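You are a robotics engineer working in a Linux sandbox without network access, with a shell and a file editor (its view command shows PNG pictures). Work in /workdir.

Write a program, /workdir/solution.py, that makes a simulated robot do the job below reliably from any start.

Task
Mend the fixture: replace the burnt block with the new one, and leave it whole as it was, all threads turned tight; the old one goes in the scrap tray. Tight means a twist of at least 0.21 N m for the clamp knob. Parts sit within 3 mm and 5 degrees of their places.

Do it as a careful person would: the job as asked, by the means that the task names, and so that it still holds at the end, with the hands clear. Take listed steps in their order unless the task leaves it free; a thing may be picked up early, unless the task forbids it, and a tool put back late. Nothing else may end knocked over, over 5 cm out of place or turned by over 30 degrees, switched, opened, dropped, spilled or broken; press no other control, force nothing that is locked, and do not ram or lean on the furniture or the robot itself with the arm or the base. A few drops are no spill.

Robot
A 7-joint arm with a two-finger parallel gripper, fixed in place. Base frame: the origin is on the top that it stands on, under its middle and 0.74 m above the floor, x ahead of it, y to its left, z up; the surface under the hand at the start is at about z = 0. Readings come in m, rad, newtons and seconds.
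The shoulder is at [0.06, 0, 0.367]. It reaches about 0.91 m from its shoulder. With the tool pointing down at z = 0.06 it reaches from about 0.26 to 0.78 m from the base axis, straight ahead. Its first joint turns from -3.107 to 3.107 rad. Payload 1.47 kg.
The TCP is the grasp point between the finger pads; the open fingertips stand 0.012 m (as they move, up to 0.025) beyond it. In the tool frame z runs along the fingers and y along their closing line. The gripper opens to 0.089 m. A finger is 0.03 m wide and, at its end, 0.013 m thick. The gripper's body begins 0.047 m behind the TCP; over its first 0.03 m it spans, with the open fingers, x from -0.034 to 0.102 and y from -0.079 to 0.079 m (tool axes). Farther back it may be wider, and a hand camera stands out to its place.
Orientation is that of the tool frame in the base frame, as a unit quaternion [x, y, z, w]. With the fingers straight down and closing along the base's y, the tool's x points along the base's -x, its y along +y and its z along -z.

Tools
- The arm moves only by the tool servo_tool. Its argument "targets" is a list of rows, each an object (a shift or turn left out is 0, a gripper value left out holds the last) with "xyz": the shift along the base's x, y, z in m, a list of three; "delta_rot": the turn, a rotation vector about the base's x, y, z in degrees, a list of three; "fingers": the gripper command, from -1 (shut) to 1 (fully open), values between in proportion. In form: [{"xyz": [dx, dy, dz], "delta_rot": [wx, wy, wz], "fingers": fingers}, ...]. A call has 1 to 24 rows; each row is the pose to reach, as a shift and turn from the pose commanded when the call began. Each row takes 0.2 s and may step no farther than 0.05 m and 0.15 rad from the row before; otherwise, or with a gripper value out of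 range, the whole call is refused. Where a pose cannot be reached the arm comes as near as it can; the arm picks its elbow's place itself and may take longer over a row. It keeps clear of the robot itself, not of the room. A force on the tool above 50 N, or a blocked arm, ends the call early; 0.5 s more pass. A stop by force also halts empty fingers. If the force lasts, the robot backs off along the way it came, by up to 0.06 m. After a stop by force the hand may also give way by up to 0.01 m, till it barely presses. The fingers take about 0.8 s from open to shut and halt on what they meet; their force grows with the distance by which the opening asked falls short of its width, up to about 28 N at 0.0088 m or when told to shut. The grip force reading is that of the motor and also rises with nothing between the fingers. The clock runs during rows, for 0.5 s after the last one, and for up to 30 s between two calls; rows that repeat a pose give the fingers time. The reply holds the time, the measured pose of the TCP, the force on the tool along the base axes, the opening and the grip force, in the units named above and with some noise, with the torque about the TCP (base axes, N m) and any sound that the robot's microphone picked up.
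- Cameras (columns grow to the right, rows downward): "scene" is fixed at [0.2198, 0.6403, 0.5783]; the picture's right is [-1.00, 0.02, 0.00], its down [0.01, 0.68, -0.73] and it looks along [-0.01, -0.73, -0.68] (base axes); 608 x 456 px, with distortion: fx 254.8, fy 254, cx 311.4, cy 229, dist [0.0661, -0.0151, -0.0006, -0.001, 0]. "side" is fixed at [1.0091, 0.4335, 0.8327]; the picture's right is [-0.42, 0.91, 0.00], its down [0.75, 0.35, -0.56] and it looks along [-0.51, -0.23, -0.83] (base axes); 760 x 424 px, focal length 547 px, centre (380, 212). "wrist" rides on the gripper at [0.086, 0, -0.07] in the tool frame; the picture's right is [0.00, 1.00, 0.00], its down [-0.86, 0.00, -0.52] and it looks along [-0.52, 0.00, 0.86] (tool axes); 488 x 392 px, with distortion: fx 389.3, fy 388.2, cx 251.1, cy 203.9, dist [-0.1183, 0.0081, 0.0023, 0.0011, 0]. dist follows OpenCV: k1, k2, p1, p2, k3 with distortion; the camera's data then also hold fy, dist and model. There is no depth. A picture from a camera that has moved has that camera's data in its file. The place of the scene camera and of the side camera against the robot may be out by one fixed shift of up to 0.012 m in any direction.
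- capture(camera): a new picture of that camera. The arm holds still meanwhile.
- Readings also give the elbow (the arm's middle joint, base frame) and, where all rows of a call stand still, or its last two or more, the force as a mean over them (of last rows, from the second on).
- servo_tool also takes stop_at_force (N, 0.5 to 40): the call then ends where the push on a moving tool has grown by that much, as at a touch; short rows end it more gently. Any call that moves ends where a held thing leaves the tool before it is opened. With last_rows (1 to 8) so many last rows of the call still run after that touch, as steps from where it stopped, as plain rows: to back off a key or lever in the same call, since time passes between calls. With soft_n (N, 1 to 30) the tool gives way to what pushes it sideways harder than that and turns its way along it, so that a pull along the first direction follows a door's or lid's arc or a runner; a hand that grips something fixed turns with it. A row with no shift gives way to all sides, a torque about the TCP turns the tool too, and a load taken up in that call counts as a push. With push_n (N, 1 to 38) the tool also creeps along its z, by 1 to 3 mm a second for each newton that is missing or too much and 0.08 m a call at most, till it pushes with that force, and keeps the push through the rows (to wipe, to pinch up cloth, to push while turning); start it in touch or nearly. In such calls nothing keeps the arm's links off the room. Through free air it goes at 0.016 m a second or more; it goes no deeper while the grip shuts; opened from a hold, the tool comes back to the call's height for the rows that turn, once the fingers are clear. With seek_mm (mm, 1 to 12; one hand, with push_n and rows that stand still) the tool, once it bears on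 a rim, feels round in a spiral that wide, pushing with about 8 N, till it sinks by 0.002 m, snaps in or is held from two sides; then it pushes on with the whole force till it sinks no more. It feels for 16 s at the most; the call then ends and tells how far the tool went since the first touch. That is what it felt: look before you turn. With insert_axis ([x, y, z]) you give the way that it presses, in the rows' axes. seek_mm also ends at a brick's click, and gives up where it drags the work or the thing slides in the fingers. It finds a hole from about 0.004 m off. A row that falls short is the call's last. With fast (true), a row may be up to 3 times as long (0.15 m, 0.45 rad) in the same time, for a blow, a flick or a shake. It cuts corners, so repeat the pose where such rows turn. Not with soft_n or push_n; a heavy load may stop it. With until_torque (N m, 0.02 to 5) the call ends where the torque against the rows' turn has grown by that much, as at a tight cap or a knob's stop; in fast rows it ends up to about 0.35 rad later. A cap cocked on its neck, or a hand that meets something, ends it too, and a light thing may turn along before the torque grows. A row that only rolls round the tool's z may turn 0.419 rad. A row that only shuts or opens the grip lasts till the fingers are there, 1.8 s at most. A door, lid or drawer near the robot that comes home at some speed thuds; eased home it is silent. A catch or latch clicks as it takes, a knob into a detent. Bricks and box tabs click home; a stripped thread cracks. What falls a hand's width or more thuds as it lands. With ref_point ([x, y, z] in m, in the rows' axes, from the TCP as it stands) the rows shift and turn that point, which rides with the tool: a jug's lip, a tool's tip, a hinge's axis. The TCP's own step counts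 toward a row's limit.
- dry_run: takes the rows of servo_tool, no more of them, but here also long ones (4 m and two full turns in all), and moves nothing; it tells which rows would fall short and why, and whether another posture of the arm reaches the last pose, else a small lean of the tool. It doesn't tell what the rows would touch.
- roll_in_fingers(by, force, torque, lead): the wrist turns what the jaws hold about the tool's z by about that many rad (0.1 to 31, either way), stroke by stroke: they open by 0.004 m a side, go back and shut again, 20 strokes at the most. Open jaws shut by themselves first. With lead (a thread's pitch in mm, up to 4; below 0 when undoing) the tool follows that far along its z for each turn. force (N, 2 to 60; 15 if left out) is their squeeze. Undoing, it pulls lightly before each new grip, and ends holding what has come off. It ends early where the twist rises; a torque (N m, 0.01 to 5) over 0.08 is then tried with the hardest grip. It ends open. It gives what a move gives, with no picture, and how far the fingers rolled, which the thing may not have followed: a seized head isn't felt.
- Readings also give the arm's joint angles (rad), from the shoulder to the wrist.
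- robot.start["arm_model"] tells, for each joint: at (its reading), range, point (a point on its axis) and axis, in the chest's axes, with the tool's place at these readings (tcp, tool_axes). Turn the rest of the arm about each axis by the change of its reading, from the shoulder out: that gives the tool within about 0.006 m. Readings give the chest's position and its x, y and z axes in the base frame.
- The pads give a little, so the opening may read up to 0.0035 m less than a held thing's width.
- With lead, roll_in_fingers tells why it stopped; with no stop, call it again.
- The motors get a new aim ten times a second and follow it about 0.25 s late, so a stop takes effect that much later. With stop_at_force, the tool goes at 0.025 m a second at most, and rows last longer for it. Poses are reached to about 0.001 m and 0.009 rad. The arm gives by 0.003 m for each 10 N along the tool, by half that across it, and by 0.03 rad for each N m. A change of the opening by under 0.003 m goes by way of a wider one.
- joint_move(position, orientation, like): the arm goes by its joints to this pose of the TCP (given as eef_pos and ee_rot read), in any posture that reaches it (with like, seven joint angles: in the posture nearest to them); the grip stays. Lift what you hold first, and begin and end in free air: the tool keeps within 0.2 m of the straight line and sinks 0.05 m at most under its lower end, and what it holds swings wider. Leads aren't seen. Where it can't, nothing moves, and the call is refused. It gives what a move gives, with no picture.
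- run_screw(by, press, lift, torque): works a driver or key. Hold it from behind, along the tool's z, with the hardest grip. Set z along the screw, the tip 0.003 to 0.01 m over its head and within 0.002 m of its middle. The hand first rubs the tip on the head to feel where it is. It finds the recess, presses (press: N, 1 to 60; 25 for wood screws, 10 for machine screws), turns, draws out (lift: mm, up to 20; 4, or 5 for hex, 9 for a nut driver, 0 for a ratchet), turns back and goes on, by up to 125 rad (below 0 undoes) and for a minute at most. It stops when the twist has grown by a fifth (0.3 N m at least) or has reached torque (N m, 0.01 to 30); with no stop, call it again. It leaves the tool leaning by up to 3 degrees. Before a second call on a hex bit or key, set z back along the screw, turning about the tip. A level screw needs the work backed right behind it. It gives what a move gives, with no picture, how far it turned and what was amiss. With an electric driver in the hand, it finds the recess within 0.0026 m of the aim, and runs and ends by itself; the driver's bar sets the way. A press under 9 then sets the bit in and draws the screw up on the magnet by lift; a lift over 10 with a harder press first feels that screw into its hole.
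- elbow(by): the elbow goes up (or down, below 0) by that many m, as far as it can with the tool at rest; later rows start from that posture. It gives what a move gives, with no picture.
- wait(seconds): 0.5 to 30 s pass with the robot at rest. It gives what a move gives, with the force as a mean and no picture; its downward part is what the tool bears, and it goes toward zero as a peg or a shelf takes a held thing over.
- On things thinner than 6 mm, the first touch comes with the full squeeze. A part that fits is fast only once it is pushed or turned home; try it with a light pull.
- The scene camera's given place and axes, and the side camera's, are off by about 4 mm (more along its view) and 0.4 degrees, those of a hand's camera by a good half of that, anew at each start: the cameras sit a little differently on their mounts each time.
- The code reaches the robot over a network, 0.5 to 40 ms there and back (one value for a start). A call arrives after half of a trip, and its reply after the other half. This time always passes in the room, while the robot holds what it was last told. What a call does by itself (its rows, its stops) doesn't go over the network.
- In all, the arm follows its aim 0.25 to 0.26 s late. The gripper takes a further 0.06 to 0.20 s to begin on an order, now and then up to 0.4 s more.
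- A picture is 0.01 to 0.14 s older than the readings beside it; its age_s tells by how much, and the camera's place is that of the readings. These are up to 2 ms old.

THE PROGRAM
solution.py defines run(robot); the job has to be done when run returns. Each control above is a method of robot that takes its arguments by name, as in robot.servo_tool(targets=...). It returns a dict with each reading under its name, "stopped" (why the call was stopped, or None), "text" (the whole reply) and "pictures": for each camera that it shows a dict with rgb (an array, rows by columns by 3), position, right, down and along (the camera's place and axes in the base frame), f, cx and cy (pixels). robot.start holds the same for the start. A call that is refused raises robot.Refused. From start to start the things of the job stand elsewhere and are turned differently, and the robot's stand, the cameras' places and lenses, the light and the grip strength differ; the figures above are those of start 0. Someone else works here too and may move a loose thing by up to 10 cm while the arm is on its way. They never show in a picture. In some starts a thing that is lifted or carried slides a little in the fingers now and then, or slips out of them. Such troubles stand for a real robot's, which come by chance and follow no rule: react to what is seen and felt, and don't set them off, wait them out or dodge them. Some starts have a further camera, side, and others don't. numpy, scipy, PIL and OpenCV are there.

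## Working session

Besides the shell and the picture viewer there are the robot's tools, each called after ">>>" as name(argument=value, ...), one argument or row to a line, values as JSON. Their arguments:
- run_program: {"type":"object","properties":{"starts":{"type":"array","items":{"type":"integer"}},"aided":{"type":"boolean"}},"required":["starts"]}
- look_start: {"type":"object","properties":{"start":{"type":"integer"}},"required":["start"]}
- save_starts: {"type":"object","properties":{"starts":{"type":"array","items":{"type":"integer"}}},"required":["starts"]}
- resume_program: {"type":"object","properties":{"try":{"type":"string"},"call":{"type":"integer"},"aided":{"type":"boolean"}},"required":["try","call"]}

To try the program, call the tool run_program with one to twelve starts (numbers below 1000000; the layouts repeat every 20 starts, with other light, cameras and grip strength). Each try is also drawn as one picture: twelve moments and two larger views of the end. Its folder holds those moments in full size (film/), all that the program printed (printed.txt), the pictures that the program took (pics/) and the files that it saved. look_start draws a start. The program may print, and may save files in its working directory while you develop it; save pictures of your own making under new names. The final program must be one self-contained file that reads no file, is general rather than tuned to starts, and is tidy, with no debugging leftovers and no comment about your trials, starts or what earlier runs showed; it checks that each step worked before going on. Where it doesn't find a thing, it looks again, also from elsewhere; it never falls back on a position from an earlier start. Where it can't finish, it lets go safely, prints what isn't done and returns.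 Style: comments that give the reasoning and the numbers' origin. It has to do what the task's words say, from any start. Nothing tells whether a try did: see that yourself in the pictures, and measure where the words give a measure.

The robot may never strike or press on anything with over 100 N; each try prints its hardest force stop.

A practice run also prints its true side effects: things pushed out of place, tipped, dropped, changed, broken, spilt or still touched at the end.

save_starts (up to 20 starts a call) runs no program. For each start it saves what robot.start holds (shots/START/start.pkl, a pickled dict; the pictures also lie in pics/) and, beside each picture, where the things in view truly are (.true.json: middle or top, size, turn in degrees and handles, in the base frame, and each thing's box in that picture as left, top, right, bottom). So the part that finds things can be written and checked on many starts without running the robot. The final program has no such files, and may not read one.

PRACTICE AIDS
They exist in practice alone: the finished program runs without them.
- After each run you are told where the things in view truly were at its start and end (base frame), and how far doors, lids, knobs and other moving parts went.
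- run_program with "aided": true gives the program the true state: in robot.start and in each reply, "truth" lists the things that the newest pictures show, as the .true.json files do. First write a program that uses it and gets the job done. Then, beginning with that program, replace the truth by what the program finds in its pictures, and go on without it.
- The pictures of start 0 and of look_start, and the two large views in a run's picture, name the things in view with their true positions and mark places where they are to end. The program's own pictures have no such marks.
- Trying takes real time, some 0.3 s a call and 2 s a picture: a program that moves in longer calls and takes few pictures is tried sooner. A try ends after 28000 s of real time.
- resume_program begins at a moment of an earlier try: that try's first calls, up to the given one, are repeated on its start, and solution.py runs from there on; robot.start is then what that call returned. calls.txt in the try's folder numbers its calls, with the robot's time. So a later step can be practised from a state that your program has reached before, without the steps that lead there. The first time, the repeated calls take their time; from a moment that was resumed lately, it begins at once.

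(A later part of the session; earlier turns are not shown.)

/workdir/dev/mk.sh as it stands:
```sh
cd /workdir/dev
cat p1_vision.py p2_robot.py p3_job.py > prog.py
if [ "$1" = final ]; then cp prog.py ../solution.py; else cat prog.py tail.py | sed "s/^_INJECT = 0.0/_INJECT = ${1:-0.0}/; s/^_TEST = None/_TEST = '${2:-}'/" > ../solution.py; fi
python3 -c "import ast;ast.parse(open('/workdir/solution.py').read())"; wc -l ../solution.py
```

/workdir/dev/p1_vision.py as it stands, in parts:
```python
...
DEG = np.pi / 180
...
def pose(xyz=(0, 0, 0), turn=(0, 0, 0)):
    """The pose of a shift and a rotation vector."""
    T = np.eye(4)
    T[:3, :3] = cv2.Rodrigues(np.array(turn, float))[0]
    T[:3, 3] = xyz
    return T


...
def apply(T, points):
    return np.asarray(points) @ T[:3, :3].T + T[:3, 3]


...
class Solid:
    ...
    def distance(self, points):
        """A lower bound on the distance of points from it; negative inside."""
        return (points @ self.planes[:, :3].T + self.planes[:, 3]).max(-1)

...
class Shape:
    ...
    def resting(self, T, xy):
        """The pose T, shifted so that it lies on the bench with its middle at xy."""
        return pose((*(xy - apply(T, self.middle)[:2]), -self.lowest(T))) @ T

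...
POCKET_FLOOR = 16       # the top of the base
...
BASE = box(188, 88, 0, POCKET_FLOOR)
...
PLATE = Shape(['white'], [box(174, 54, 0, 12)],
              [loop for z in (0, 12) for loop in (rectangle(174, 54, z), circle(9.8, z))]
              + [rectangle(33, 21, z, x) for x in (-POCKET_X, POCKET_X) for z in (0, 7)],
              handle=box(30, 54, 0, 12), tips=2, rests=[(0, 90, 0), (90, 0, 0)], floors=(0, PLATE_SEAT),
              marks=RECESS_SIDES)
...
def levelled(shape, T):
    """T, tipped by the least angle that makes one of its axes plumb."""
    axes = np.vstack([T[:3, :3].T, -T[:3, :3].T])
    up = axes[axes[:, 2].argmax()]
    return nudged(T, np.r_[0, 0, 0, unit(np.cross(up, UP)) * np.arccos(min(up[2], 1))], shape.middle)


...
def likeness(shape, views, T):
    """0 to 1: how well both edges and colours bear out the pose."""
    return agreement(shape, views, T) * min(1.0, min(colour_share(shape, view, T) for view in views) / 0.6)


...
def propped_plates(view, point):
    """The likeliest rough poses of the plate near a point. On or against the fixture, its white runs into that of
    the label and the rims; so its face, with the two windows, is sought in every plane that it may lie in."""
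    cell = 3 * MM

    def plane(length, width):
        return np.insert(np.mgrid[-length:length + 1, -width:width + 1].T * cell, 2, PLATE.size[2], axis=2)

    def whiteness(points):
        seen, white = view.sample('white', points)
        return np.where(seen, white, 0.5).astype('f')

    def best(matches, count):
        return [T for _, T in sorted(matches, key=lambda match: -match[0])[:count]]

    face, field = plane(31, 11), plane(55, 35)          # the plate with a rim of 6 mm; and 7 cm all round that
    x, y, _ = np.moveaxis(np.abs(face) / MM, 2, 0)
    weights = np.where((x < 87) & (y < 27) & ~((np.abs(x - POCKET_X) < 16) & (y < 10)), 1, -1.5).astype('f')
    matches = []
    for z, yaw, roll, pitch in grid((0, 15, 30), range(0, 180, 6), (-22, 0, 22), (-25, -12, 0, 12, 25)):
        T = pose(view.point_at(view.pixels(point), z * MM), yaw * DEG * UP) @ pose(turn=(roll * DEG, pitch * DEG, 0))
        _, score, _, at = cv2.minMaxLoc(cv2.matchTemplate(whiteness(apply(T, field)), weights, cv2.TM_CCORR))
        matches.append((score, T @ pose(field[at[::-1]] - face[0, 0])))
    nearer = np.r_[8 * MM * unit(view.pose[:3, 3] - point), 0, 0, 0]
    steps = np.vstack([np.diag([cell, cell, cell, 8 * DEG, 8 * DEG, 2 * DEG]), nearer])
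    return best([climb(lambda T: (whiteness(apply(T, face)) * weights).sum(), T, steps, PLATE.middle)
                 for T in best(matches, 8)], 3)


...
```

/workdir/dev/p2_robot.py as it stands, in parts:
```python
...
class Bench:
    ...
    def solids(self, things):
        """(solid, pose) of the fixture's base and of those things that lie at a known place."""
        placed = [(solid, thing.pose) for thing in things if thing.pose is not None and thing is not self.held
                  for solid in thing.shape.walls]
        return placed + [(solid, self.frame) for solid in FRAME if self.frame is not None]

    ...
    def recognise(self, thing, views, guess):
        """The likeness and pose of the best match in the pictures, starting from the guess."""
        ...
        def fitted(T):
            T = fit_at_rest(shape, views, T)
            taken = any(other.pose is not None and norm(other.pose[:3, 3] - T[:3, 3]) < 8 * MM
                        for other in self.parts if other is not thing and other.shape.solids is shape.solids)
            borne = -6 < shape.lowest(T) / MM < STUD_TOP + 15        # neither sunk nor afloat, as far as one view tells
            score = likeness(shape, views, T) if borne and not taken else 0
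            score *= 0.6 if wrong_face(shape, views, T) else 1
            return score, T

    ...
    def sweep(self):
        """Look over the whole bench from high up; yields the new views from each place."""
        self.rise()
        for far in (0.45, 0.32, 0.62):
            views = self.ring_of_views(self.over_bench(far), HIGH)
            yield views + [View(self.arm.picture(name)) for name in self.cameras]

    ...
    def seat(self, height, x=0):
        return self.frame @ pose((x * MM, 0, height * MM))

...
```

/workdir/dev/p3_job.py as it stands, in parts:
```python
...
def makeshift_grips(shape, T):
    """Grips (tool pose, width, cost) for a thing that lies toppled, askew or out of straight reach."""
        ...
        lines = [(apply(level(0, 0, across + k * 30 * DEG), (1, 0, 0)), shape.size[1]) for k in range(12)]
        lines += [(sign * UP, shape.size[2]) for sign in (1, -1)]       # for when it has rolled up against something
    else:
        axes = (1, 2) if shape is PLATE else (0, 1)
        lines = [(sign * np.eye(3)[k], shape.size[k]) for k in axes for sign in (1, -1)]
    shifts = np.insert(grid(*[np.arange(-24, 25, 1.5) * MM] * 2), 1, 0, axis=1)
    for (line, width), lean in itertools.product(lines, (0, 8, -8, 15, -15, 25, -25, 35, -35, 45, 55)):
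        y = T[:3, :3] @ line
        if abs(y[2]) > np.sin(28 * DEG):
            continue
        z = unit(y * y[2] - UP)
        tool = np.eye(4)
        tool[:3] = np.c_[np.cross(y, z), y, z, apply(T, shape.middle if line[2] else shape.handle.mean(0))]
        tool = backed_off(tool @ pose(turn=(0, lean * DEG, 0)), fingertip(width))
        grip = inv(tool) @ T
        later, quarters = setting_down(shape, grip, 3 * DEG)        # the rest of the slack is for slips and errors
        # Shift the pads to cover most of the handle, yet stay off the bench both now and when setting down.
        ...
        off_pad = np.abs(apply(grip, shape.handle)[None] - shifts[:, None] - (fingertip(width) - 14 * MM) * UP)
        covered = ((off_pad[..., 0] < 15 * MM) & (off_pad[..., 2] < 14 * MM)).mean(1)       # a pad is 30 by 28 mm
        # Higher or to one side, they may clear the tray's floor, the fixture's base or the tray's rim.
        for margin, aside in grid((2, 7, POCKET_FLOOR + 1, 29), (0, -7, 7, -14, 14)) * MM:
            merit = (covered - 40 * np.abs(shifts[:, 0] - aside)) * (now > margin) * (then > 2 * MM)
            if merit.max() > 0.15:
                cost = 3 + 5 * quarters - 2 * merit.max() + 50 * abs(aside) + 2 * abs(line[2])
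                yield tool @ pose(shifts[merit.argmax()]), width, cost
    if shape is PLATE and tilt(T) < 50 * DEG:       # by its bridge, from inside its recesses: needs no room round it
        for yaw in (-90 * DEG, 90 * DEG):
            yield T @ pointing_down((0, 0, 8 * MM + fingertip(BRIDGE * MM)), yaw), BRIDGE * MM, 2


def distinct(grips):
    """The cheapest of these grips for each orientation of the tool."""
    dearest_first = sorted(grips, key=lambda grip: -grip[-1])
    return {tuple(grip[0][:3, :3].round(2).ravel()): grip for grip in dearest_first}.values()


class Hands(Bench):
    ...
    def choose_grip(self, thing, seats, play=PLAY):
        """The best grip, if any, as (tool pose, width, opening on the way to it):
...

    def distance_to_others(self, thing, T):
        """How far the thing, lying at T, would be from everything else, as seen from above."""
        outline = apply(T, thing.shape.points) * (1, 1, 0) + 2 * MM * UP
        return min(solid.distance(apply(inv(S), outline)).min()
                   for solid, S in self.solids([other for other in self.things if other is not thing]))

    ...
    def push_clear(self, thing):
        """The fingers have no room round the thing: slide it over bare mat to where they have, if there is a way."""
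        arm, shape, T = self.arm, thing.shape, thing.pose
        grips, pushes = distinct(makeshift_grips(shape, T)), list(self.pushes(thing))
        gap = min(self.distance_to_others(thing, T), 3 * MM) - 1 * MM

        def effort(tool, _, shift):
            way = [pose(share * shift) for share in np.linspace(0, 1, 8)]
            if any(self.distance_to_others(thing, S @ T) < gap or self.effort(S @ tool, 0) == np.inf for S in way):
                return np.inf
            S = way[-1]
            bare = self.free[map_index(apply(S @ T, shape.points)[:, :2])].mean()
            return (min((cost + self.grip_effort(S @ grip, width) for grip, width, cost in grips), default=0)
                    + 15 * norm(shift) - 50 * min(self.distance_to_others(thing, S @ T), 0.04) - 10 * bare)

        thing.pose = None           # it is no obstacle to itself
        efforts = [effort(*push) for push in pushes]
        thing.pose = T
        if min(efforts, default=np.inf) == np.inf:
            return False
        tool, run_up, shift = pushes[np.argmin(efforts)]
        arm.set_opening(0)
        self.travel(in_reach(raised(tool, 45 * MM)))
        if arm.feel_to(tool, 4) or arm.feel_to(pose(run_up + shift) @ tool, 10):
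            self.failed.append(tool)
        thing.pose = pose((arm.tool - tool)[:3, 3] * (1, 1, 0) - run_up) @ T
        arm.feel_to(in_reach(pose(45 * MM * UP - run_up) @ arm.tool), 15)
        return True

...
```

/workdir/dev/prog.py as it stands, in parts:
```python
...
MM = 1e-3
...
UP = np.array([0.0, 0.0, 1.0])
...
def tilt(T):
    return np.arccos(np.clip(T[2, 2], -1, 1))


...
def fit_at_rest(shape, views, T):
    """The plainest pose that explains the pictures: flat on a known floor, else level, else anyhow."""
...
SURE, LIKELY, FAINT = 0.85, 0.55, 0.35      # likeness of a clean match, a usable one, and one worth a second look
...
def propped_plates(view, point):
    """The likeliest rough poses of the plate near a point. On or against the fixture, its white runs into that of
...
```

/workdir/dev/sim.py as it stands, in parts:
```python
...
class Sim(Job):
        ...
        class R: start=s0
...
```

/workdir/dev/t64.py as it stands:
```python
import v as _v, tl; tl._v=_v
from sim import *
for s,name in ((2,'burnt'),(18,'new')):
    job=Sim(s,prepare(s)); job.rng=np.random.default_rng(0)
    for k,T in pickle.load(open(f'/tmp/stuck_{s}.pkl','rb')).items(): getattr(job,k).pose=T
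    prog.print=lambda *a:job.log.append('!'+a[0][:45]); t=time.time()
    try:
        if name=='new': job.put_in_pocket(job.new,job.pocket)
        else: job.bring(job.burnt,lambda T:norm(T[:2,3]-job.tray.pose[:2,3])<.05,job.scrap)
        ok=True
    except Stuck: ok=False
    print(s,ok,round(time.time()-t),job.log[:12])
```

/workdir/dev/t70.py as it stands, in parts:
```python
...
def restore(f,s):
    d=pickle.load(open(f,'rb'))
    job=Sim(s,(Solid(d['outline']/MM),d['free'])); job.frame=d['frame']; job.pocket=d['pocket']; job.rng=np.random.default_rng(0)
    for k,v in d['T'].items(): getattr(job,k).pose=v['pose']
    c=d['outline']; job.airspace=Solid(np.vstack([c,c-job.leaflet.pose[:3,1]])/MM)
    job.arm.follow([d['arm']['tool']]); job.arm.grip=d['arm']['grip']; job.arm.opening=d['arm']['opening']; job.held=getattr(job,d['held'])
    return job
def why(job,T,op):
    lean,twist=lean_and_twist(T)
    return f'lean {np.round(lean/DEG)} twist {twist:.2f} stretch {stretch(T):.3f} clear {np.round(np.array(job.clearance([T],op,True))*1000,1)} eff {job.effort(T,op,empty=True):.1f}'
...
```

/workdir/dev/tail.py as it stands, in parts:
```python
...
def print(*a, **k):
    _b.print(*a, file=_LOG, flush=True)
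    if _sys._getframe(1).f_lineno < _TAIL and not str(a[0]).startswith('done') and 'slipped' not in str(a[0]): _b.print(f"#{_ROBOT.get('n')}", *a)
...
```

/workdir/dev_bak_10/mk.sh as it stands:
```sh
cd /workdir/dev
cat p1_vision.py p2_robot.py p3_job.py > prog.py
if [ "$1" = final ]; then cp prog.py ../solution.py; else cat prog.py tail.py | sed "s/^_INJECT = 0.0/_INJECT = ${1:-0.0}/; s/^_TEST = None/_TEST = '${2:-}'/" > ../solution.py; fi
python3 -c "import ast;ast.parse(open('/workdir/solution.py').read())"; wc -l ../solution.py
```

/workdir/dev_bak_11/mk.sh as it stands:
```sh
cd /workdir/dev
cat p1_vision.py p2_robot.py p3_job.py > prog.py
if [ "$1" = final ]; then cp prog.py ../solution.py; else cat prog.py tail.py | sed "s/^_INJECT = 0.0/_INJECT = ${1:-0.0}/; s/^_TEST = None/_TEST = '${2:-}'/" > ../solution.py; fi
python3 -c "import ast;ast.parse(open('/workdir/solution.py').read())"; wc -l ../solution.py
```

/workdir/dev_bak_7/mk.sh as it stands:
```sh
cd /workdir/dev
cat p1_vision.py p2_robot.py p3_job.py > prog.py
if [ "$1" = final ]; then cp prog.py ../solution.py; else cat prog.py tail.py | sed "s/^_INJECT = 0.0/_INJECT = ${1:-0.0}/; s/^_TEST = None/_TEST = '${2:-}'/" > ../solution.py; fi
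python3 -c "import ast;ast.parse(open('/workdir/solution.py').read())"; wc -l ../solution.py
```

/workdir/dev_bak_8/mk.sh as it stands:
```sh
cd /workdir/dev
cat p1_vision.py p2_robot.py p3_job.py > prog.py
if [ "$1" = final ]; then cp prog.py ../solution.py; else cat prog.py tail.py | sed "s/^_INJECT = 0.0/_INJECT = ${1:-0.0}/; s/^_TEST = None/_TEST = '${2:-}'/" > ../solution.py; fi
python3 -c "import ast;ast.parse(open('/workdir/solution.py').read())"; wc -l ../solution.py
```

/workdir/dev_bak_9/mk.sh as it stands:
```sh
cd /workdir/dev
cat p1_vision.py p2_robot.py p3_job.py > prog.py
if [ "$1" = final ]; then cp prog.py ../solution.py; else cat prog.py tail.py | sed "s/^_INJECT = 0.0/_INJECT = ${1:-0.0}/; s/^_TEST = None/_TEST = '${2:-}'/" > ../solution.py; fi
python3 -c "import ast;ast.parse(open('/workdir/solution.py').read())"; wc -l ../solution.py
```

View /tmp/a.png

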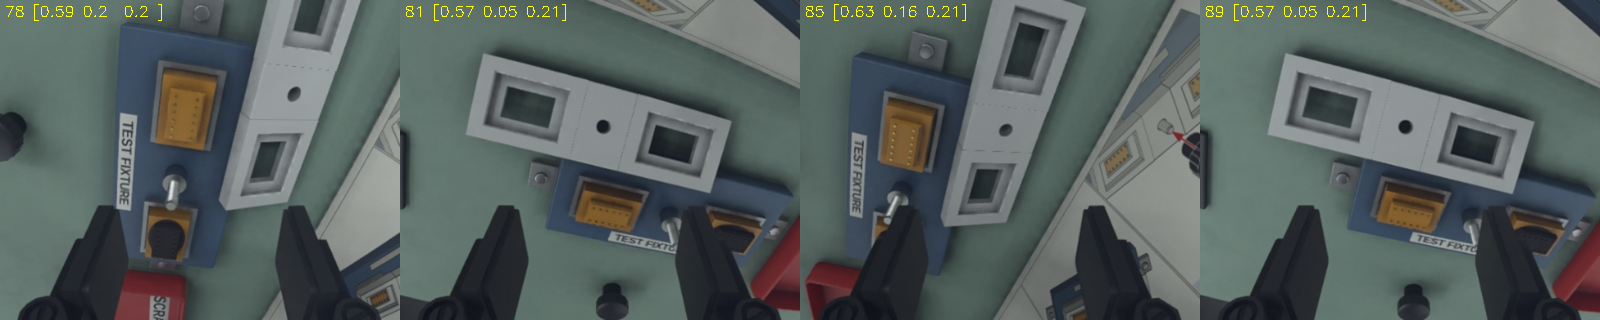

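```bash
cd /workdir/dev; export OMP_NUM_THREADS=1
python3 - <<'E'
import re
p=open('p3_job.py').read()
a="""        grips, pushes = distinct(makeshift_grips(shape, T)), list(self.pushes(thing))
"""
b="""        unpropped = shape.resting(levelled(shape, T), apply(T, shape.middle)[:2])
        grips, pushes = distinct(makeshift_grips(shape, unpropped)), list(self.pushes(thing))
"""
assert a in p; p=p.replace(a,b)
open('p3_job.py','w').write(p)
p=open('p2_robot.py').read()
a="""            score = likeness(shape, views, T) if borne and not taken else 0
"""
b="""            buried = BASE.distance(apply(inv(self.frame) @ T, shape.middle)) < 0       # there few edges would be sought
            score = likeness(shape, views, T) if borne and not taken and not buried else 0
"""
assert a in p; p=p.replace(a,b)
a="        for far in (0.45, 0.32, 0.62):\n"
b="        for far in (0.45, 0.37, 0.62):      # any nearer, the elbow would stand out behind the robot\n"
assert a in p; p=p.replace(a,b)
open('p2_robot.py','w').write(p)
p=open('p1_vision.py').read()
a="(-22, 0, 22), (-25, -12, 0, 12, 25)"
b="(-50, -22, 0, 22, 50), (-25, -12, 0, 12, 25)"
assert a in p; p=p.replace(a,b)
open('p1_vision.py','w').write(p)
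E
bash mk.sh 0; grep -n "self.frame is None\|self.frame is not None" p*.py | head
cat > t71.py <<'E'
from t70 import *
job=restore('../runs/071_start3006/park_72.pkl',6); job.held=None; job.arm.opening=.06
job.plate.pose=pose((.5425,.142,.0102),(22.5*DEG,0,0)); t=time.time()
print(job.push_clear(job.plate),fmt(job.plate.pose),time.time()-t)
job=restore('../runs/071_start3000/park_210.pkl',0); job.held=None; job.arm.opening=.06
job.new.pose=job.seat(POCKET_FLOOR,job.pocket)
job.plate.pose=pose((.52,.21,0))
run='071_start3000'
G=pose((.52,.21,0))
for n in (261,263,271,273,276,278,280,282):
    V=R(run,n); V.screens+=job.solids([t for t in job.things if t is not job.plate])
    t=time.time()
    import importlib
    prog.fit_at_rest,prog.likeness=tl.fit_at_rest,tl.likeness
    s,T=job.recognise(job.plate,[V],G); print(n,round(s,2),fmt(T),np.round(apply(T,PLATE.middle)*1000,1),round(time.time()-t,1))
    if s>.8: best=T
job.plate.pose=best
print(job.choose_grip(job.plate,()))
print(job.push_clear(job.plate),fmt(job.plate.pose))
E
python3 t71.py
```

```text
2200 ../solution.py
p2_robot.py:285:        return placed + [(solid, self.frame) for solid in FRAME if self.frame is not None]
prog.py:1029:        return placed + [(solid, self.frame) for solid in FRAME if self.frame is not None]
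True [682.5 142.   10.2] yaw 0.0 tilt 22.5 2.0100409984588623
261 0.75 [522.3 162.4  35.1] yaw 0.3 tilt 56.9 [522.  167.4  38.4] 7.3
263 0.4 [457.5 380.8  27. ] yaw -0.1 tilt 90.0 [457.5 374.8  27. ] 6.9
271 0.04 [520.2 207.5   0. ] yaw 0.0 tilt 0.0 [520.2 207.5   6. ] 5.4
273 0.54 [517.7 174.9  47.3] yaw -1.5 tilt 0.0 [517.7 174.9  53.3] 7.2
276 0.55 [521.3 173.8  46. ] yaw -1.4 tilt 0.0 [521.3 173.8  52. ] 6.5
278 0.04 [520.2 207.2   0. ] yaw 0.0 tilt 0.0 [520.2 207.2   6. ] 5.3
280 0.04 [520.2 207.2   0. ] yaw 0.0 tilt 0.0 [520.2 207.2   6. ] 5.2
282 0.58 [523.8 174.9  47.8] yaw -1.5 tilt 0.0 [523.8 174.9  53.8] 6.9Traceback (most recent call last):
  File "/workdir/dev/t71.py", line 17, in <module>
    job.plate.pose=best
                   ^^^^
NameError: name 'best' is not defined
```

```bash
cd /workdir/dev; export OMP_NUM_THREADS=1
cat > t71.py <<'E'
from t70 import *
prog.fit_at_rest,prog.likeness=tl.fit_at_rest,tl.likeness
job=restore('../runs/071_start3000/park_210.pkl',0); job.held=None; job.arm.opening=.06
job.new.pose=job.seat(POCKET_FLOOR,job.pocket)
job.plate.pose=pose((.52,.21,0))
run='071_start3000'
def VV(n):
    V=R(run,n); V.screens+=job.solids([t for t in job.things if t is not job.plate]); return V
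for seq in ((261,263,273),(273,278,276),(276,280,282)):
    T=pose((.52,.21,0)); views=[]
    for n in seq:
        views=views[-1:]+[VV(n)]
        s,T=job.recognise(job.plate,views[-1:],T); print(n,round(s,2),fmt(T))
        if len(views)==2:
            s,B=job.recognise(job.plate,views,T); print('   both',round(s,2),fmt(B))
            if s>LIKELY and tilt(B)>.8: best=B
job.plate.pose=best
print(job.choose_grip(job.plate,()))
print(job.push_clear(job.plate),fmt(job.plate.pose))
V=VV(273)
for T in propped_plates(V,apply(best,PLATE.middle)): print(fmt(T))
print(tl.likeness(PLATE,[V],best), tl.likeness(PLATE,[V],tl.fit_at_rest(PLATE,[V],best)))
E
python3 t71.py
```

```text
261 0.75 [522.3 162.4  35.1] yaw 0.3 tilt 56.9
263 0.72 [521.4 173.8  44.5] yaw -1.4 tilt 124.2
   both 0.73 [521.4 163.6  37.9] yaw -1.4 tilt 56.3
273 0.96 [521.  163.2  37.5] yaw -1.5 tilt 56.9
   both 0.74 [521.3 173.6  44.6] yaw -1.5 tilt 123.9
273 0.54 [517.7 174.9  47.3] yaw -1.5 tilt 0.0
278 0.49 [513.8 175.1  45.5] yaw -1.5 tilt 180.0
   both 0.45 [513.5 175.   30. ] yaw -1.5 tilt 0.0
276 0.97 [521.  163.1  37.5] yaw -1.5 tilt 57.0
   both 0.92 [521.  163.4  37.9] yaw -1.6 tilt 56.7
276 0.55 [521.3 173.8  46. ] yaw -1.4 tilt 0.0
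280 0.45 [513.  175.2  42. ] yaw -1.5 tilt 180.0
   both 0.4 [513.1 175.1  30. ] yaw -1.5 tilt 0.0
282 0.95 [520.9 163.2  37.8] yaw -1.5 tilt 57.0
   both 0.9 [521.  163.4  38. ] yaw -1.5 tilt 56.8
None
True [520.3 138.4  38. ] yaw -1.5 tilt 56.8
[521. 168.  45.] yaw -0.5 tilt 34.0
[516.7 169.   47.9] yaw 1.1 tilt 30.9
[525.7 169.9  47.2] yaw 175.1 tilt 24.0
0.9282218597063622 0.9575163398692811
```

```bash
cd /workdir/dev; export OMP_NUM_THREADS=1
python3 - <<'E'
p=open('p3_job.py').read()
a='''    def distance_to_others(self, thing, T):
        """How far the thing, lying at T, would be from everything else, as seen from above."""
        outline = apply(T, thing.shape.points) * (1, 1, 0) + 2 * MM * UP
        return min(solid.distance(apply(inv(S), outline)).min()
'''
b='''    def distance_to_others(self, thing, T, from_above=True):
        """How far the thing, lying at T, would be from everything else: as seen from above, or in space."""
        points = apply(T, thing.shape.points)
        points[:, 2] = 2 * MM if from_above else np.maximum(points[:, 2], 2 * MM)      # within the leaflet's foot
        return min(solid.distance(apply(inv(S), points)).min()
'''
assert a in p; p=p.replace(a,b)
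a='''        gap = min(self.distance_to_others(thing, T), 3 * MM) - 1 * MM

        def effort(tool, _, shift):
            way = [pose(share * shift) for share in np.linspace(0, 1, 8)]
            if any(self.distance_to_others(thing, S @ T) < gap or self.effort(S @ tool, 0) == np.inf for S in way):
                return np.inf
'''
b='''
        def effort(tool, _, shift):
            way = [pose(share * shift) for share in np.linspace(0, 1, 8)]
            gaps = [self.distance_to_others(thing, S @ T, from_above=False) for S in way]
            if min(gaps) < min(gaps[0], 3 * MM) - 1 * MM or any(self.effort(S @ tool, 0) == np.inf for S in way):
                return np.inf
'''
assert a in p; p=p.replace(a,b)
a="np.sin(28 * DEG)"; assert a in p; p=p.replace(a,"np.sin(35 * DEG)")
a="tilt(T) < 50 * DEG:       # by its bridge"; assert a in p; p=p.replace(a,"tilt(T) < 55 * DEG:       # by its bridge")
open('p3_job.py','w').write(p)
E
bash mk.sh 0
cat > t72.py <<'E'
from t70 import *
job=restore('../runs/071_start3006/park_72.pkl',6); job.held=None; job.arm.opening=.06
job.plate.pose=pose((.5425,.142,.0102),(22.5*DEG,0,0)); t=time.time()
print(job.push_clear(job.plate),fmt(job.plate.pose),time.time()-t)
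job=restore('../runs/071_start3000/park_210.pkl',0); job.held=None; job.arm.opening=.06
job.new.pose=job.seat(POCKET_FLOOR,job.pocket)
job.plate.pose=pose((.521,.1634,.038),(0,0,-1.5*DEG))@pose(turn=(-56.8*DEG,0,0))
print(job.distance_to_others(job.plate,job.plate.pose,False))
for k in range(3):
    g=job.choose_grip(job.plate,())
    if g: print('grip',g[1],np.round(g[0][:3,3]*1000),why(job,g[0],g[2])); break
    print(job.push_clear(job.plate),fmt(job.plate.pose))
E
python3 t72.py; python3 t64.py
```

```text
2201 ../solution.py
True [682.5 142.   10.2] yaw 0.0 tilt 22.5 1.910623550415039
-0.0006011729083112878
grip 0.012 [539. 147.  74.] lean [38. 15. -0.] twist 0.19 stretch 0.521 clear [ 2.5 22. ] eff 1.1
2 True 3 ['pick44/0', 'down[296, 346]t0']
18 True 15 ['pick30/0', 'down[541, 146]t90', 'pick30/35', 'down[735, 160]t0', 'pick30/0', 'seat']
```

```bash
cd /workdir; bash dev/mk.sh 0.15
```

```text
2201 ../solution.py
```

>>> run_program(
  starts=[3000,3006,3021,3023,3024,3027,3029,3030,3032,3036],
  aided=true,
)

```text
start 3000: the program ran to its end; ended at 1080 s after 430 calls; force stops 0; side effects: none; picture: runs/072_start3000/film.png
truly, at the start (base frame, m): block middle [0.572, 0.15, 0.026], turned -180.0 degrees; block middle [0.756, 0.249, 0.01], turned -113.0 degrees; guide plate middle [0.52, 0.15, 0.036], turned -180.0 degrees; clamp knob middle [0.52, 0.15, 0.057], turned -180.0 degrees; burnt block middle [0.468, 0.15, 0.026], turned -180.0 degrees; scrap top [0.251, 0.218, 0.004], turned -174.0 degrees; fixture leaflet middle [0.517, -0.14, 0.133], turned 171.0 degrees; scrap tray middle [0.251, 0.218, 0.014], turned -174.0 degrees
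truly, at the end (base frame, m): block middle [0.572, 0.15, 0.026], turned 180.0 degrees; block middle [0.468, 0.15, 0.026], turned 180.0 degrees; guide plate middle [0.519, 0.15, 0.036], turned 180.0 degrees; clamp knob middle [0.52, 0.15, 0.057], turned 2.0 degrees; burnt block middle [0.224, 0.201, 0.014], turned -9.0 degrees; scrap top [0.251, 0.218, 0.004], turned -174.0 degrees; fixture leaflet middle [0.517, -0.14, 0.133], turned 171.0 degrees; exchange stand middle [0.738, 0.086, 0.005], turned -160.0 degrees
#53 inj knob z 0.091
#88 inj guide plate z 0.085
#133 inj burnt block z 0.066
#158 inj burnt block z 0.067
#181 inj new block z 0.055
#220 inj guide plate z 0.086
#313 inj knob z 0.086
#429 The fixture is mended; the knob took 0.36 N m.
cpu 175 calls 430

start 3006: the program ran to its end; ended at 1103 s after 458 calls; force stops 0; side effects: none; picture: runs/072_start3006/film.png
truly, at the start (base frame, m): block middle [0.522, 0.2, 0.026], turned -180.0 degrees; block middle [0.74, -0.007, 0.01], turned -166.0 degrees; guide plate middle [0.47, 0.2, 0.036], turned -180.0 degrees; clamp knob middle [0.47, 0.2, 0.057], turned -180.0 degrees; burnt block middle [0.418, 0.2, 0.026], turned -180.0 degrees; scrap top [0.279, 0.227, 0.004], turned -177.0 degrees; fixture leaflet middle [0.442, -0.022, 0.133], turned 176.0 degrees
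truly, at the end (base frame, m): block middle [0.522, 0.2, 0.026], turned 180.0 degrees; block middle [0.418, 0.2, 0.026], turned 179.0 degrees; guide plate middle [0.47, 0.2, 0.036], turned 179.0 degrees; clamp knob middle [0.47, 0.2, 0.057], turned -51.0 degrees; burnt block middle [0.279, 0.226, 0.014], turned -92.0 degrees; scrap top [0.279, 0.227, 0.004], turned -177.0 degrees; fixture leaflet middle [0.442, -0.022, 0.133], turned 176.0 degrees; scrap tray middle [0.279, 0.227, 0.014], turned -177.0 degrees
#83 inj guide plate z 0.088
#111 servo_tool was refused: row 1 steps farther than a row can; nothing moved; trying again
#113 servo_tool was refused: row 1 steps farther than a row can; nothing moved; trying again
#115 servo_tool was refused: row 1 steps farther than a row can; nothing moved; trying again
#117 servo_tool was refused: row 1 steps farther than a row can; nothing moved; trying again
#119 servo_tool was refused: row 1 steps farther than a row can; nothing moved; trying again
#121 servo_tool was refused: row 1 steps farther than a row can; nothing moved; trying again
#123 servo_tool was refused: row 1 steps farther than a row can; nothing moved; trying again
#125 servo_tool was refused: row 1 steps farther than a row can; nothing moved; trying again
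#127 servo_tool was refused: row 1 steps farther than a row can; nothing moved; trying again
#129 servo_tool was refused: row 1 steps farther than a row can; nothing moved; trying again
#131 servo_tool was refused: row 1 steps farther than a row can; nothing moved; trying again
#133 servo_tool was refused: row 1 steps farther than a row can; nothing moved; trying again
#159 the burnt block has turned in the fingers; trying again
#310 inj knob z 0.086
#433 The fixture is mended; the knob took 0.36 N m.
cpu 177 calls 434

start 3021: the program ran to its end; ended at 899 s after 378 calls; force stops 0; side effects: none; picture: runs/072_start3021/film.png
truly, at the start (base frame, m): block middle [0.25, 0.428, 0.026], turned 90.0 degrees; block middle [0.278, 0.273, 0.013], turned 7.0 degrees; guide plate middle [0.25, 0.48, 0.036], turned 90.0 degrees; clamp knob middle [0.25, 0.48, 0.057], turned 90.0 degrees; burnt block middle [0.25, 0.532, 0.026], turned 90.0 degrees; scrap top [0.24, 0.752, 0.004], turned 103.0 degrees; exchange stand middle [0.339, 0.253, 0.005], turned 90.0 degrees; fixture leaflet middle [-0.019, 0.557, 0.133], turned 99.0 degrees
truly, at the end (base frame, m): block middle [0.25, 0.428, 0.026], turned 90.0 degrees; block middle [0.25, 0.532, 0.026], turned 90.0 degrees; guide plate middle [0.25, 0.479, 0.036], turned 89.0 degrees; clamp knob middle [0.25, 0.48, 0.057], turned 175.0 degrees; burnt block middle [0.238, 0.756, 0.014], turned 108.0 degrees; scrap top [0.24, 0.752, 0.004], turned 103.0 degrees; fixture leaflet middle [-0.019, 0.557, 0.133], turned 99.0 degrees; exchange stand middle [0.339, 0.253, 0.005], turned 90.0 degrees
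#55 inj knob z 0.089
#144 inj new block z 0.092
#189 LOST guide plate z 0.014
#204 inj guide plate z 0.086
#264 inj knob z 0.086
#377 The fixture is mended; the knob took 0.37 N m.
cpu 91 calls 378

start 3023: the program ran to its end; ended at 798 s after 292 calls; force stops 0; side effects: none; picture: runs/072_start3023/film.png
truly, at the start (base frame, m): block middle [0.2, 0.378, 0.026], turned 90.0 degrees; block middle [0.316, 0.388, 0.01], turned -76.0 degrees; guide plate middle [0.2, 0.43, 0.036], turned 90.0 degrees; clamp knob middle [0.2, 0.43, 0.057], turned 90.0 degrees; burnt block middle [0.2, 0.482, 0.026], turned 90.0 degrees; scrap top [0.21, 0.735, 0.004], turned 89.0 degrees
truly, at the end (base frame, m): block middle [0.2, 0.378, 0.026], turned 90.0 degrees; block middle [0.2, 0.482, 0.026], turned -91.0 degrees; guide plate middle [0.2, 0.43, 0.036], turned 89.0 degrees; clamp knob middle [0.2, 0.43, 0.057], turned -86.0 degrees; burnt block middle [0.209, 0.735, 0.014], turned 87.0 degrees; scrap top [0.21, 0.735, 0.004], turned 89.0 degrees; exchange stand middle [0.146, 0.219, 0.005], turned 81.0 degrees; fixture leaflet middle [-0.144, 0.486, 0.133], turned 93.0 degrees
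#60 inj knob z 0.091
#189 inj knob z 0.060
#291 The fixture is mended; the knob took 0.37 N m.
cpu 112 calls 292

start 3024: the program ran to its end; ended at 754 s after 320 calls; force stops 0; side effects: none; picture: runs/072_start3024/film.png
truly, at the start (base frame, m): block middle [0.25, 0.428, 0.026], turned 90.0 degrees; block middle [0.277, 0.143, 0.01], turned -31.0 degrees; guide plate middle [0.25, 0.48, 0.036], turned 90.0 degrees; clamp knob middle [0.25, 0.48, 0.057], turned 90.0 degrees; burnt block middle [0.25, 0.532, 0.026], turned 90.0 degrees; scrap top [0.245, 0.716, 0.004], turned 82.0 degrees; fixture leaflet middle [-0.05, 0.426, 0.133], turned 108.0 degrees; exchange stand middle [0.176, 0.301, 0.005], turned 110.0 degrees
truly, at the end (base frame, m): block middle [0.25, 0.428, 0.026], turned 90.0 degrees; block middle [0.251, 0.532, 0.026], turned 90.0 degrees; guide plate middle [0.251, 0.479, 0.036], turned 90.0 degrees; clamp knob middle [0.25, 0.48, 0.057], turned -14.0 degrees; burnt block middle [0.248, 0.716, 0.014], turned 82.0 degrees; scrap top [0.245, 0.716, 0.004], turned 82.0 degrees; fixture leaflet middle [-0.05, 0.426, 0.133], turned 108.0 degrees; exchange stand middle [0.176, 0.301, 0.005], turned 110.0 degrees; scrap tray middle [0.245, 0.716, 0.014], turned 82.0 degrees
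#81 inj guide plate z 0.087
#129 inj burnt block z 0.071
#179 inj new block z 0.093
#234 inj knob z 0.035
#319 The fixture is mended; the knob took 0.37 N m.
cpu 50 calls 320

start 3027: the program ran to its end; ended at 489 s after 150 calls; force stops 0; side effects: none; picture: runs/072_start3027/film.png
truly, at the start (base frame, m): block middle [0.25, -0.572, 0.026], turned 90.0 degrees; block middle [0.2, -0.7, 0.01], turned 27.0 degrees; guide plate middle [0.25, -0.52, 0.036], turned 90.0 degrees; clamp knob middle [0.25, -0.52, 0.057], turned 90.0 degrees; burnt block middle [0.25, -0.468, 0.026], turned 90.0 degrees; scrap top [0.262, -0.324, 0.004], turned 101.0 degrees; fixture leaflet middle [-0.068, -0.465, 0.133], turned 80.0 degrees; scrap tray middle [0.262, -0.324, 0.014], turned 101.0 degrees
truly, at the end (base frame, m): block middle [0.25, -0.572, 0.026], turned 89.0 degrees; block middle [0.2, -0.7, 0.01], turned 27.0 degrees; guide plate middle [0.269, -0.52, 0.042], turned 91.0 degrees; clamp knob middle [0.119, -0.516, 0.015], turned 30.0 degrees; burnt block middle [0.25, -0.468, 0.026], turned 90.0 degrees; scrap top [0.262, -0.324, 0.004], turned 101.0 degrees; exchange stand middle [0.317, -0.705, 0.005], turned 63.0 degrees; scrap tray middle [0.262, -0.324, 0.014], turned 101.0 degrees; fixture leaflet middle [-0.068, -0.465, 0.133], turned 80.0 degrees
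#86 inj guide plate z 0.087
#93 dragged guide plate to [264.6, -519.8, 38.3] yaw 91.2 tilt 54.8
#93 the fingers have no room at the guide plate; trying again
#97 dragged guide plate to [264.6, -519.9, 38.3] yaw 91.2 tilt 54.8
#97 the fingers have no room at the guide plate; trying again
#101 dragged guide plate to [264.4, -519.8, 38.6] yaw 91.2 tilt 54.9
#101 the fingers have no room at the guide plate; trying again
#105 dragged guide plate to [264.5, -519.9, 38.6] yaw 91.2 tilt 54.9
#105 the fingers have no room at the guide plate; trying again
#109 dragged guide plate to [264.6, -519.8, 38.4] yaw 91.2 tilt 54.9
#109 the fingers have no room at the guide plate; trying again
#113 dragged guide plate to [264.5, -519.8, 38.0] yaw 91.2 tilt 54.7
#113 the fingers have no room at the guide plate; trying again
#117 dragged guide plate to [264.6, -519.7, 38.1] yaw 91.2 tilt 54.8
#117 the fingers have no room at the guide plate; trying again
#121 dragged guide plate to [264.6, -519.8, 38.2] yaw 91.2 tilt 54.8
#121 the fingers have no room at the guide plate; trying again
#125 dragged guide plate to [264.6, -519.6, 37.9] yaw 91.2 tilt 54.7
#125 the fingers have no room at the guide plate; trying again
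#129 dragged guide plate to [264.5, -519.8, 38.1] yaw 91.2 tilt 54.8
#129 the fingers have no room at the guide plate; trying again
#133 dragged guide plate to [264.5, -519.7, 38.3] yaw 91.2 tilt 54.8
#133 the fingers have no room at the guide plate; trying again
#137 dragged guide plate to [264.7, -519.8, 38.2] yaw 91.2 tilt 54.8
#137 the fingers have no room at the guide plate; trying again
#141 dragged guide plate to [264.7, -519.8, 38.5] yaw 91.2 tilt 54.9
#141 the fingers have no room at the guide plate; trying again
#145 dragged guide plate to [264.7, -519.8, 38.4] yaw 91.2 tilt 54.9
#145 the fingers have no room at the guide plate; trying again
#149 dragged guide plate to [264.5, -519.8, 38.4] yaw 91.2 tilt 54.8
#149 the fingers have no room at the guide plate; trying again
#149 Stopped: it kept going wrong. Not done: take the plate off, scrap the burnt block, fit the new block, check the other block, put the plate on, put the knob on and tighten it.
cpu 133 calls 150

start 3029: the program ran to its end; ended at 671 s after 246 calls; force stops 0; side effects: none; picture: runs/072_start3029/film.png
truly, at the start (base frame, m): block middle [0.2, 0.378, 0.026], turned 90.0 degrees; block middle [0.336, 0.221, 0.01], turned 113.0 degrees; guide plate middle [0.2, 0.43, 0.036], turned 90.0 degrees; clamp knob middle [0.2, 0.43, 0.057], turned 90.0 degrees; burnt block middle [0.2, 0.482, 0.026], turned 90.0 degrees; scrap top [0.232, 0.679, 0.004], turned 120.0 degrees
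truly, at the end (base frame, m): block middle [0.2, 0.378, 0.026], turned 90.0 degrees; block middle [0.201, 0.482, 0.026], turned 90.0 degrees; guide plate middle [0.2, 0.429, 0.036], turned 89.0 degrees; clamp knob middle [0.2, 0.43, 0.057], turned 4.0 degrees; burnt block middle [0.235, 0.678, 0.014], turned 120.0 degrees; scrap top [0.232, 0.679, 0.004], turned 120.0 degrees; fixture leaflet middle [-0.034, 0.546, 0.133], turned 96.0 degrees; scrap tray middle [0.232, 0.679, 0.014], turned 120.0 degrees
#245 The fixture is mended; the knob took 0.37 N m.
cpu 41 calls 246

start 3030: the program ran to its end; ended at 671 s after 247 calls; force stops 0; side effects: none; picture: runs/072_start3030/film.png
truly, at the start (base frame, m): block middle [0.409, 0.197, 0.026], turned 45.0 degrees; block middle [0.282, 0.056, 0.01], turned -119.0 degrees; guide plate middle [0.445, 0.233, 0.036], turned 45.0 degrees; clamp knob middle [0.445, 0.233, 0.057], turned 45.0 degrees; burnt block middle [0.482, 0.27, 0.026], turned 45.0 degrees; scrap top [0.67, 0.339, 0.004], turned 72.0 degrees; fixture leaflet middle [0.351, 0.521, 0.133], turned 63.0 degrees; scrap tray middle [0.67, 0.339, 0.014], turned 72.0 degrees; exchange stand middle [0.2, 0.144, 0.005], turned 22.0 degrees
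truly, at the end (base frame, m): block middle [0.408, 0.197, 0.026], turned 45.0 degrees; block middle [0.482, 0.27, 0.026], turned -135.0 degrees; guide plate middle [0.444, 0.233, 0.036], turned 45.0 degrees; clamp knob middle [0.445, 0.233, 0.057], turned -41.0 degrees; burnt block middle [0.67, 0.337, 0.014], turned 72.0 degrees; scrap top [0.67, 0.339, 0.004], turned 72.0 degrees; fixture leaflet middle [0.351, 0.521, 0.133], turned 63.0 degrees; scrap tray middle [0.67, 0.339, 0.014], turned 72.0 degrees; exchange stand middle [0.2, 0.144, 0.005], turned 22.0 degrees
#143 the guide plate is no longer as it was; trying again
#246 The fixture is mended; the knob took 0.37 N m.
cpu 52 calls 247

start 3032: the program ran to its end; ended at 817 s after 324 calls; force stops 0; side effects: none; picture: runs/072_start3032/film.png
truly, at the start (base frame, m): block middle [0.409, 0.126, 0.026], turned 45.0 degrees; block middle [0.384, 0.238, 0.01], turned -157.0 degrees; guide plate middle [0.445, 0.163, 0.036], turned 45.0 degrees; clamp knob middle [0.445, 0.163, 0.057], turned 45.0 degrees; burnt block middle [0.482, 0.199, 0.026], turned 45.0 degrees; scrap top [0.652, 0.392, 0.004], turned 47.0 degrees
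truly, at the end (base frame, m): block middle [0.409, 0.126, 0.026], turned 45.0 degrees; block middle [0.482, 0.199, 0.026], turned -135.0 degrees; guide plate middle [0.446, 0.162, 0.036], turned 44.0 degrees; clamp knob middle [0.445, 0.163, 0.057], turned -53.0 degrees; burnt block middle [0.653, 0.391, 0.014], turned 46.0 degrees; scrap top [0.652, 0.392, 0.004], turned 47.0 degrees; fixture leaflet middle [0.325, 0.441, 0.133], turned 48.0 degrees; exchange stand middle [0.227, 0.135, 0.005], turned 47.0 degrees
#64 inj knob z 0.090
#167 inj guide plate z 0.086
#323 The fixture is mended; the knob took 0.37 N m.
cpu 82 calls 324

start 3036: the program ran to its end; ended at 830 s after 345 calls; force stops 0; side effects: none; picture: runs/072_start3036/film.png
truly, at the start (base frame, m): block middle [0.428, -0.25, 0.026], turned 0.0 degrees; block middle [0.297, -0.206, 0.01], turned -3.0 degrees; guide plate middle [0.48, -0.25, 0.036], turned 0.0 degrees; clamp knob middle [0.48, -0.25, 0.057], turned 0.0 degrees; burnt block middle [0.532, -0.25, 0.026], turned 0.0 degrees; scrap top [0.685, -0.294, 0.004], turned -1.0 degrees; fixture leaflet middle [0.578, 0.094, 0.133], turned 1.0 degrees
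truly, at the end (base frame, m): block middle [0.428, -0.25, 0.026], turned 0.0 degrees; block middle [0.532, -0.25, 0.026], turned 0.0 degrees; guide plate middle [0.479, -0.251, 0.036], turned -1.0 degrees; clamp knob middle [0.48, -0.25, 0.057], turned -70.0 degrees; burnt block middle [0.684, -0.292, 0.014], turned 88.0 degrees; scrap top [0.686, -0.294, 0.004], turned -2.0 degrees; scrap tray middle [0.686, -0.294, 0.014], turned -2.0 degrees
#100 inj burnt block z 0.066
#119 inj burnt block z 0.076
#138 the fingers did not get hold of the burnt block; trying again
#162 the fingers did not get hold of the burnt block; trying again
#183 the fingers did not get hold of the burnt block; trying again
#245 inj guide plate z 0.087
#344 The fixture is mended; the knob took 0.36 N m.
cpu 95 calls 345
```

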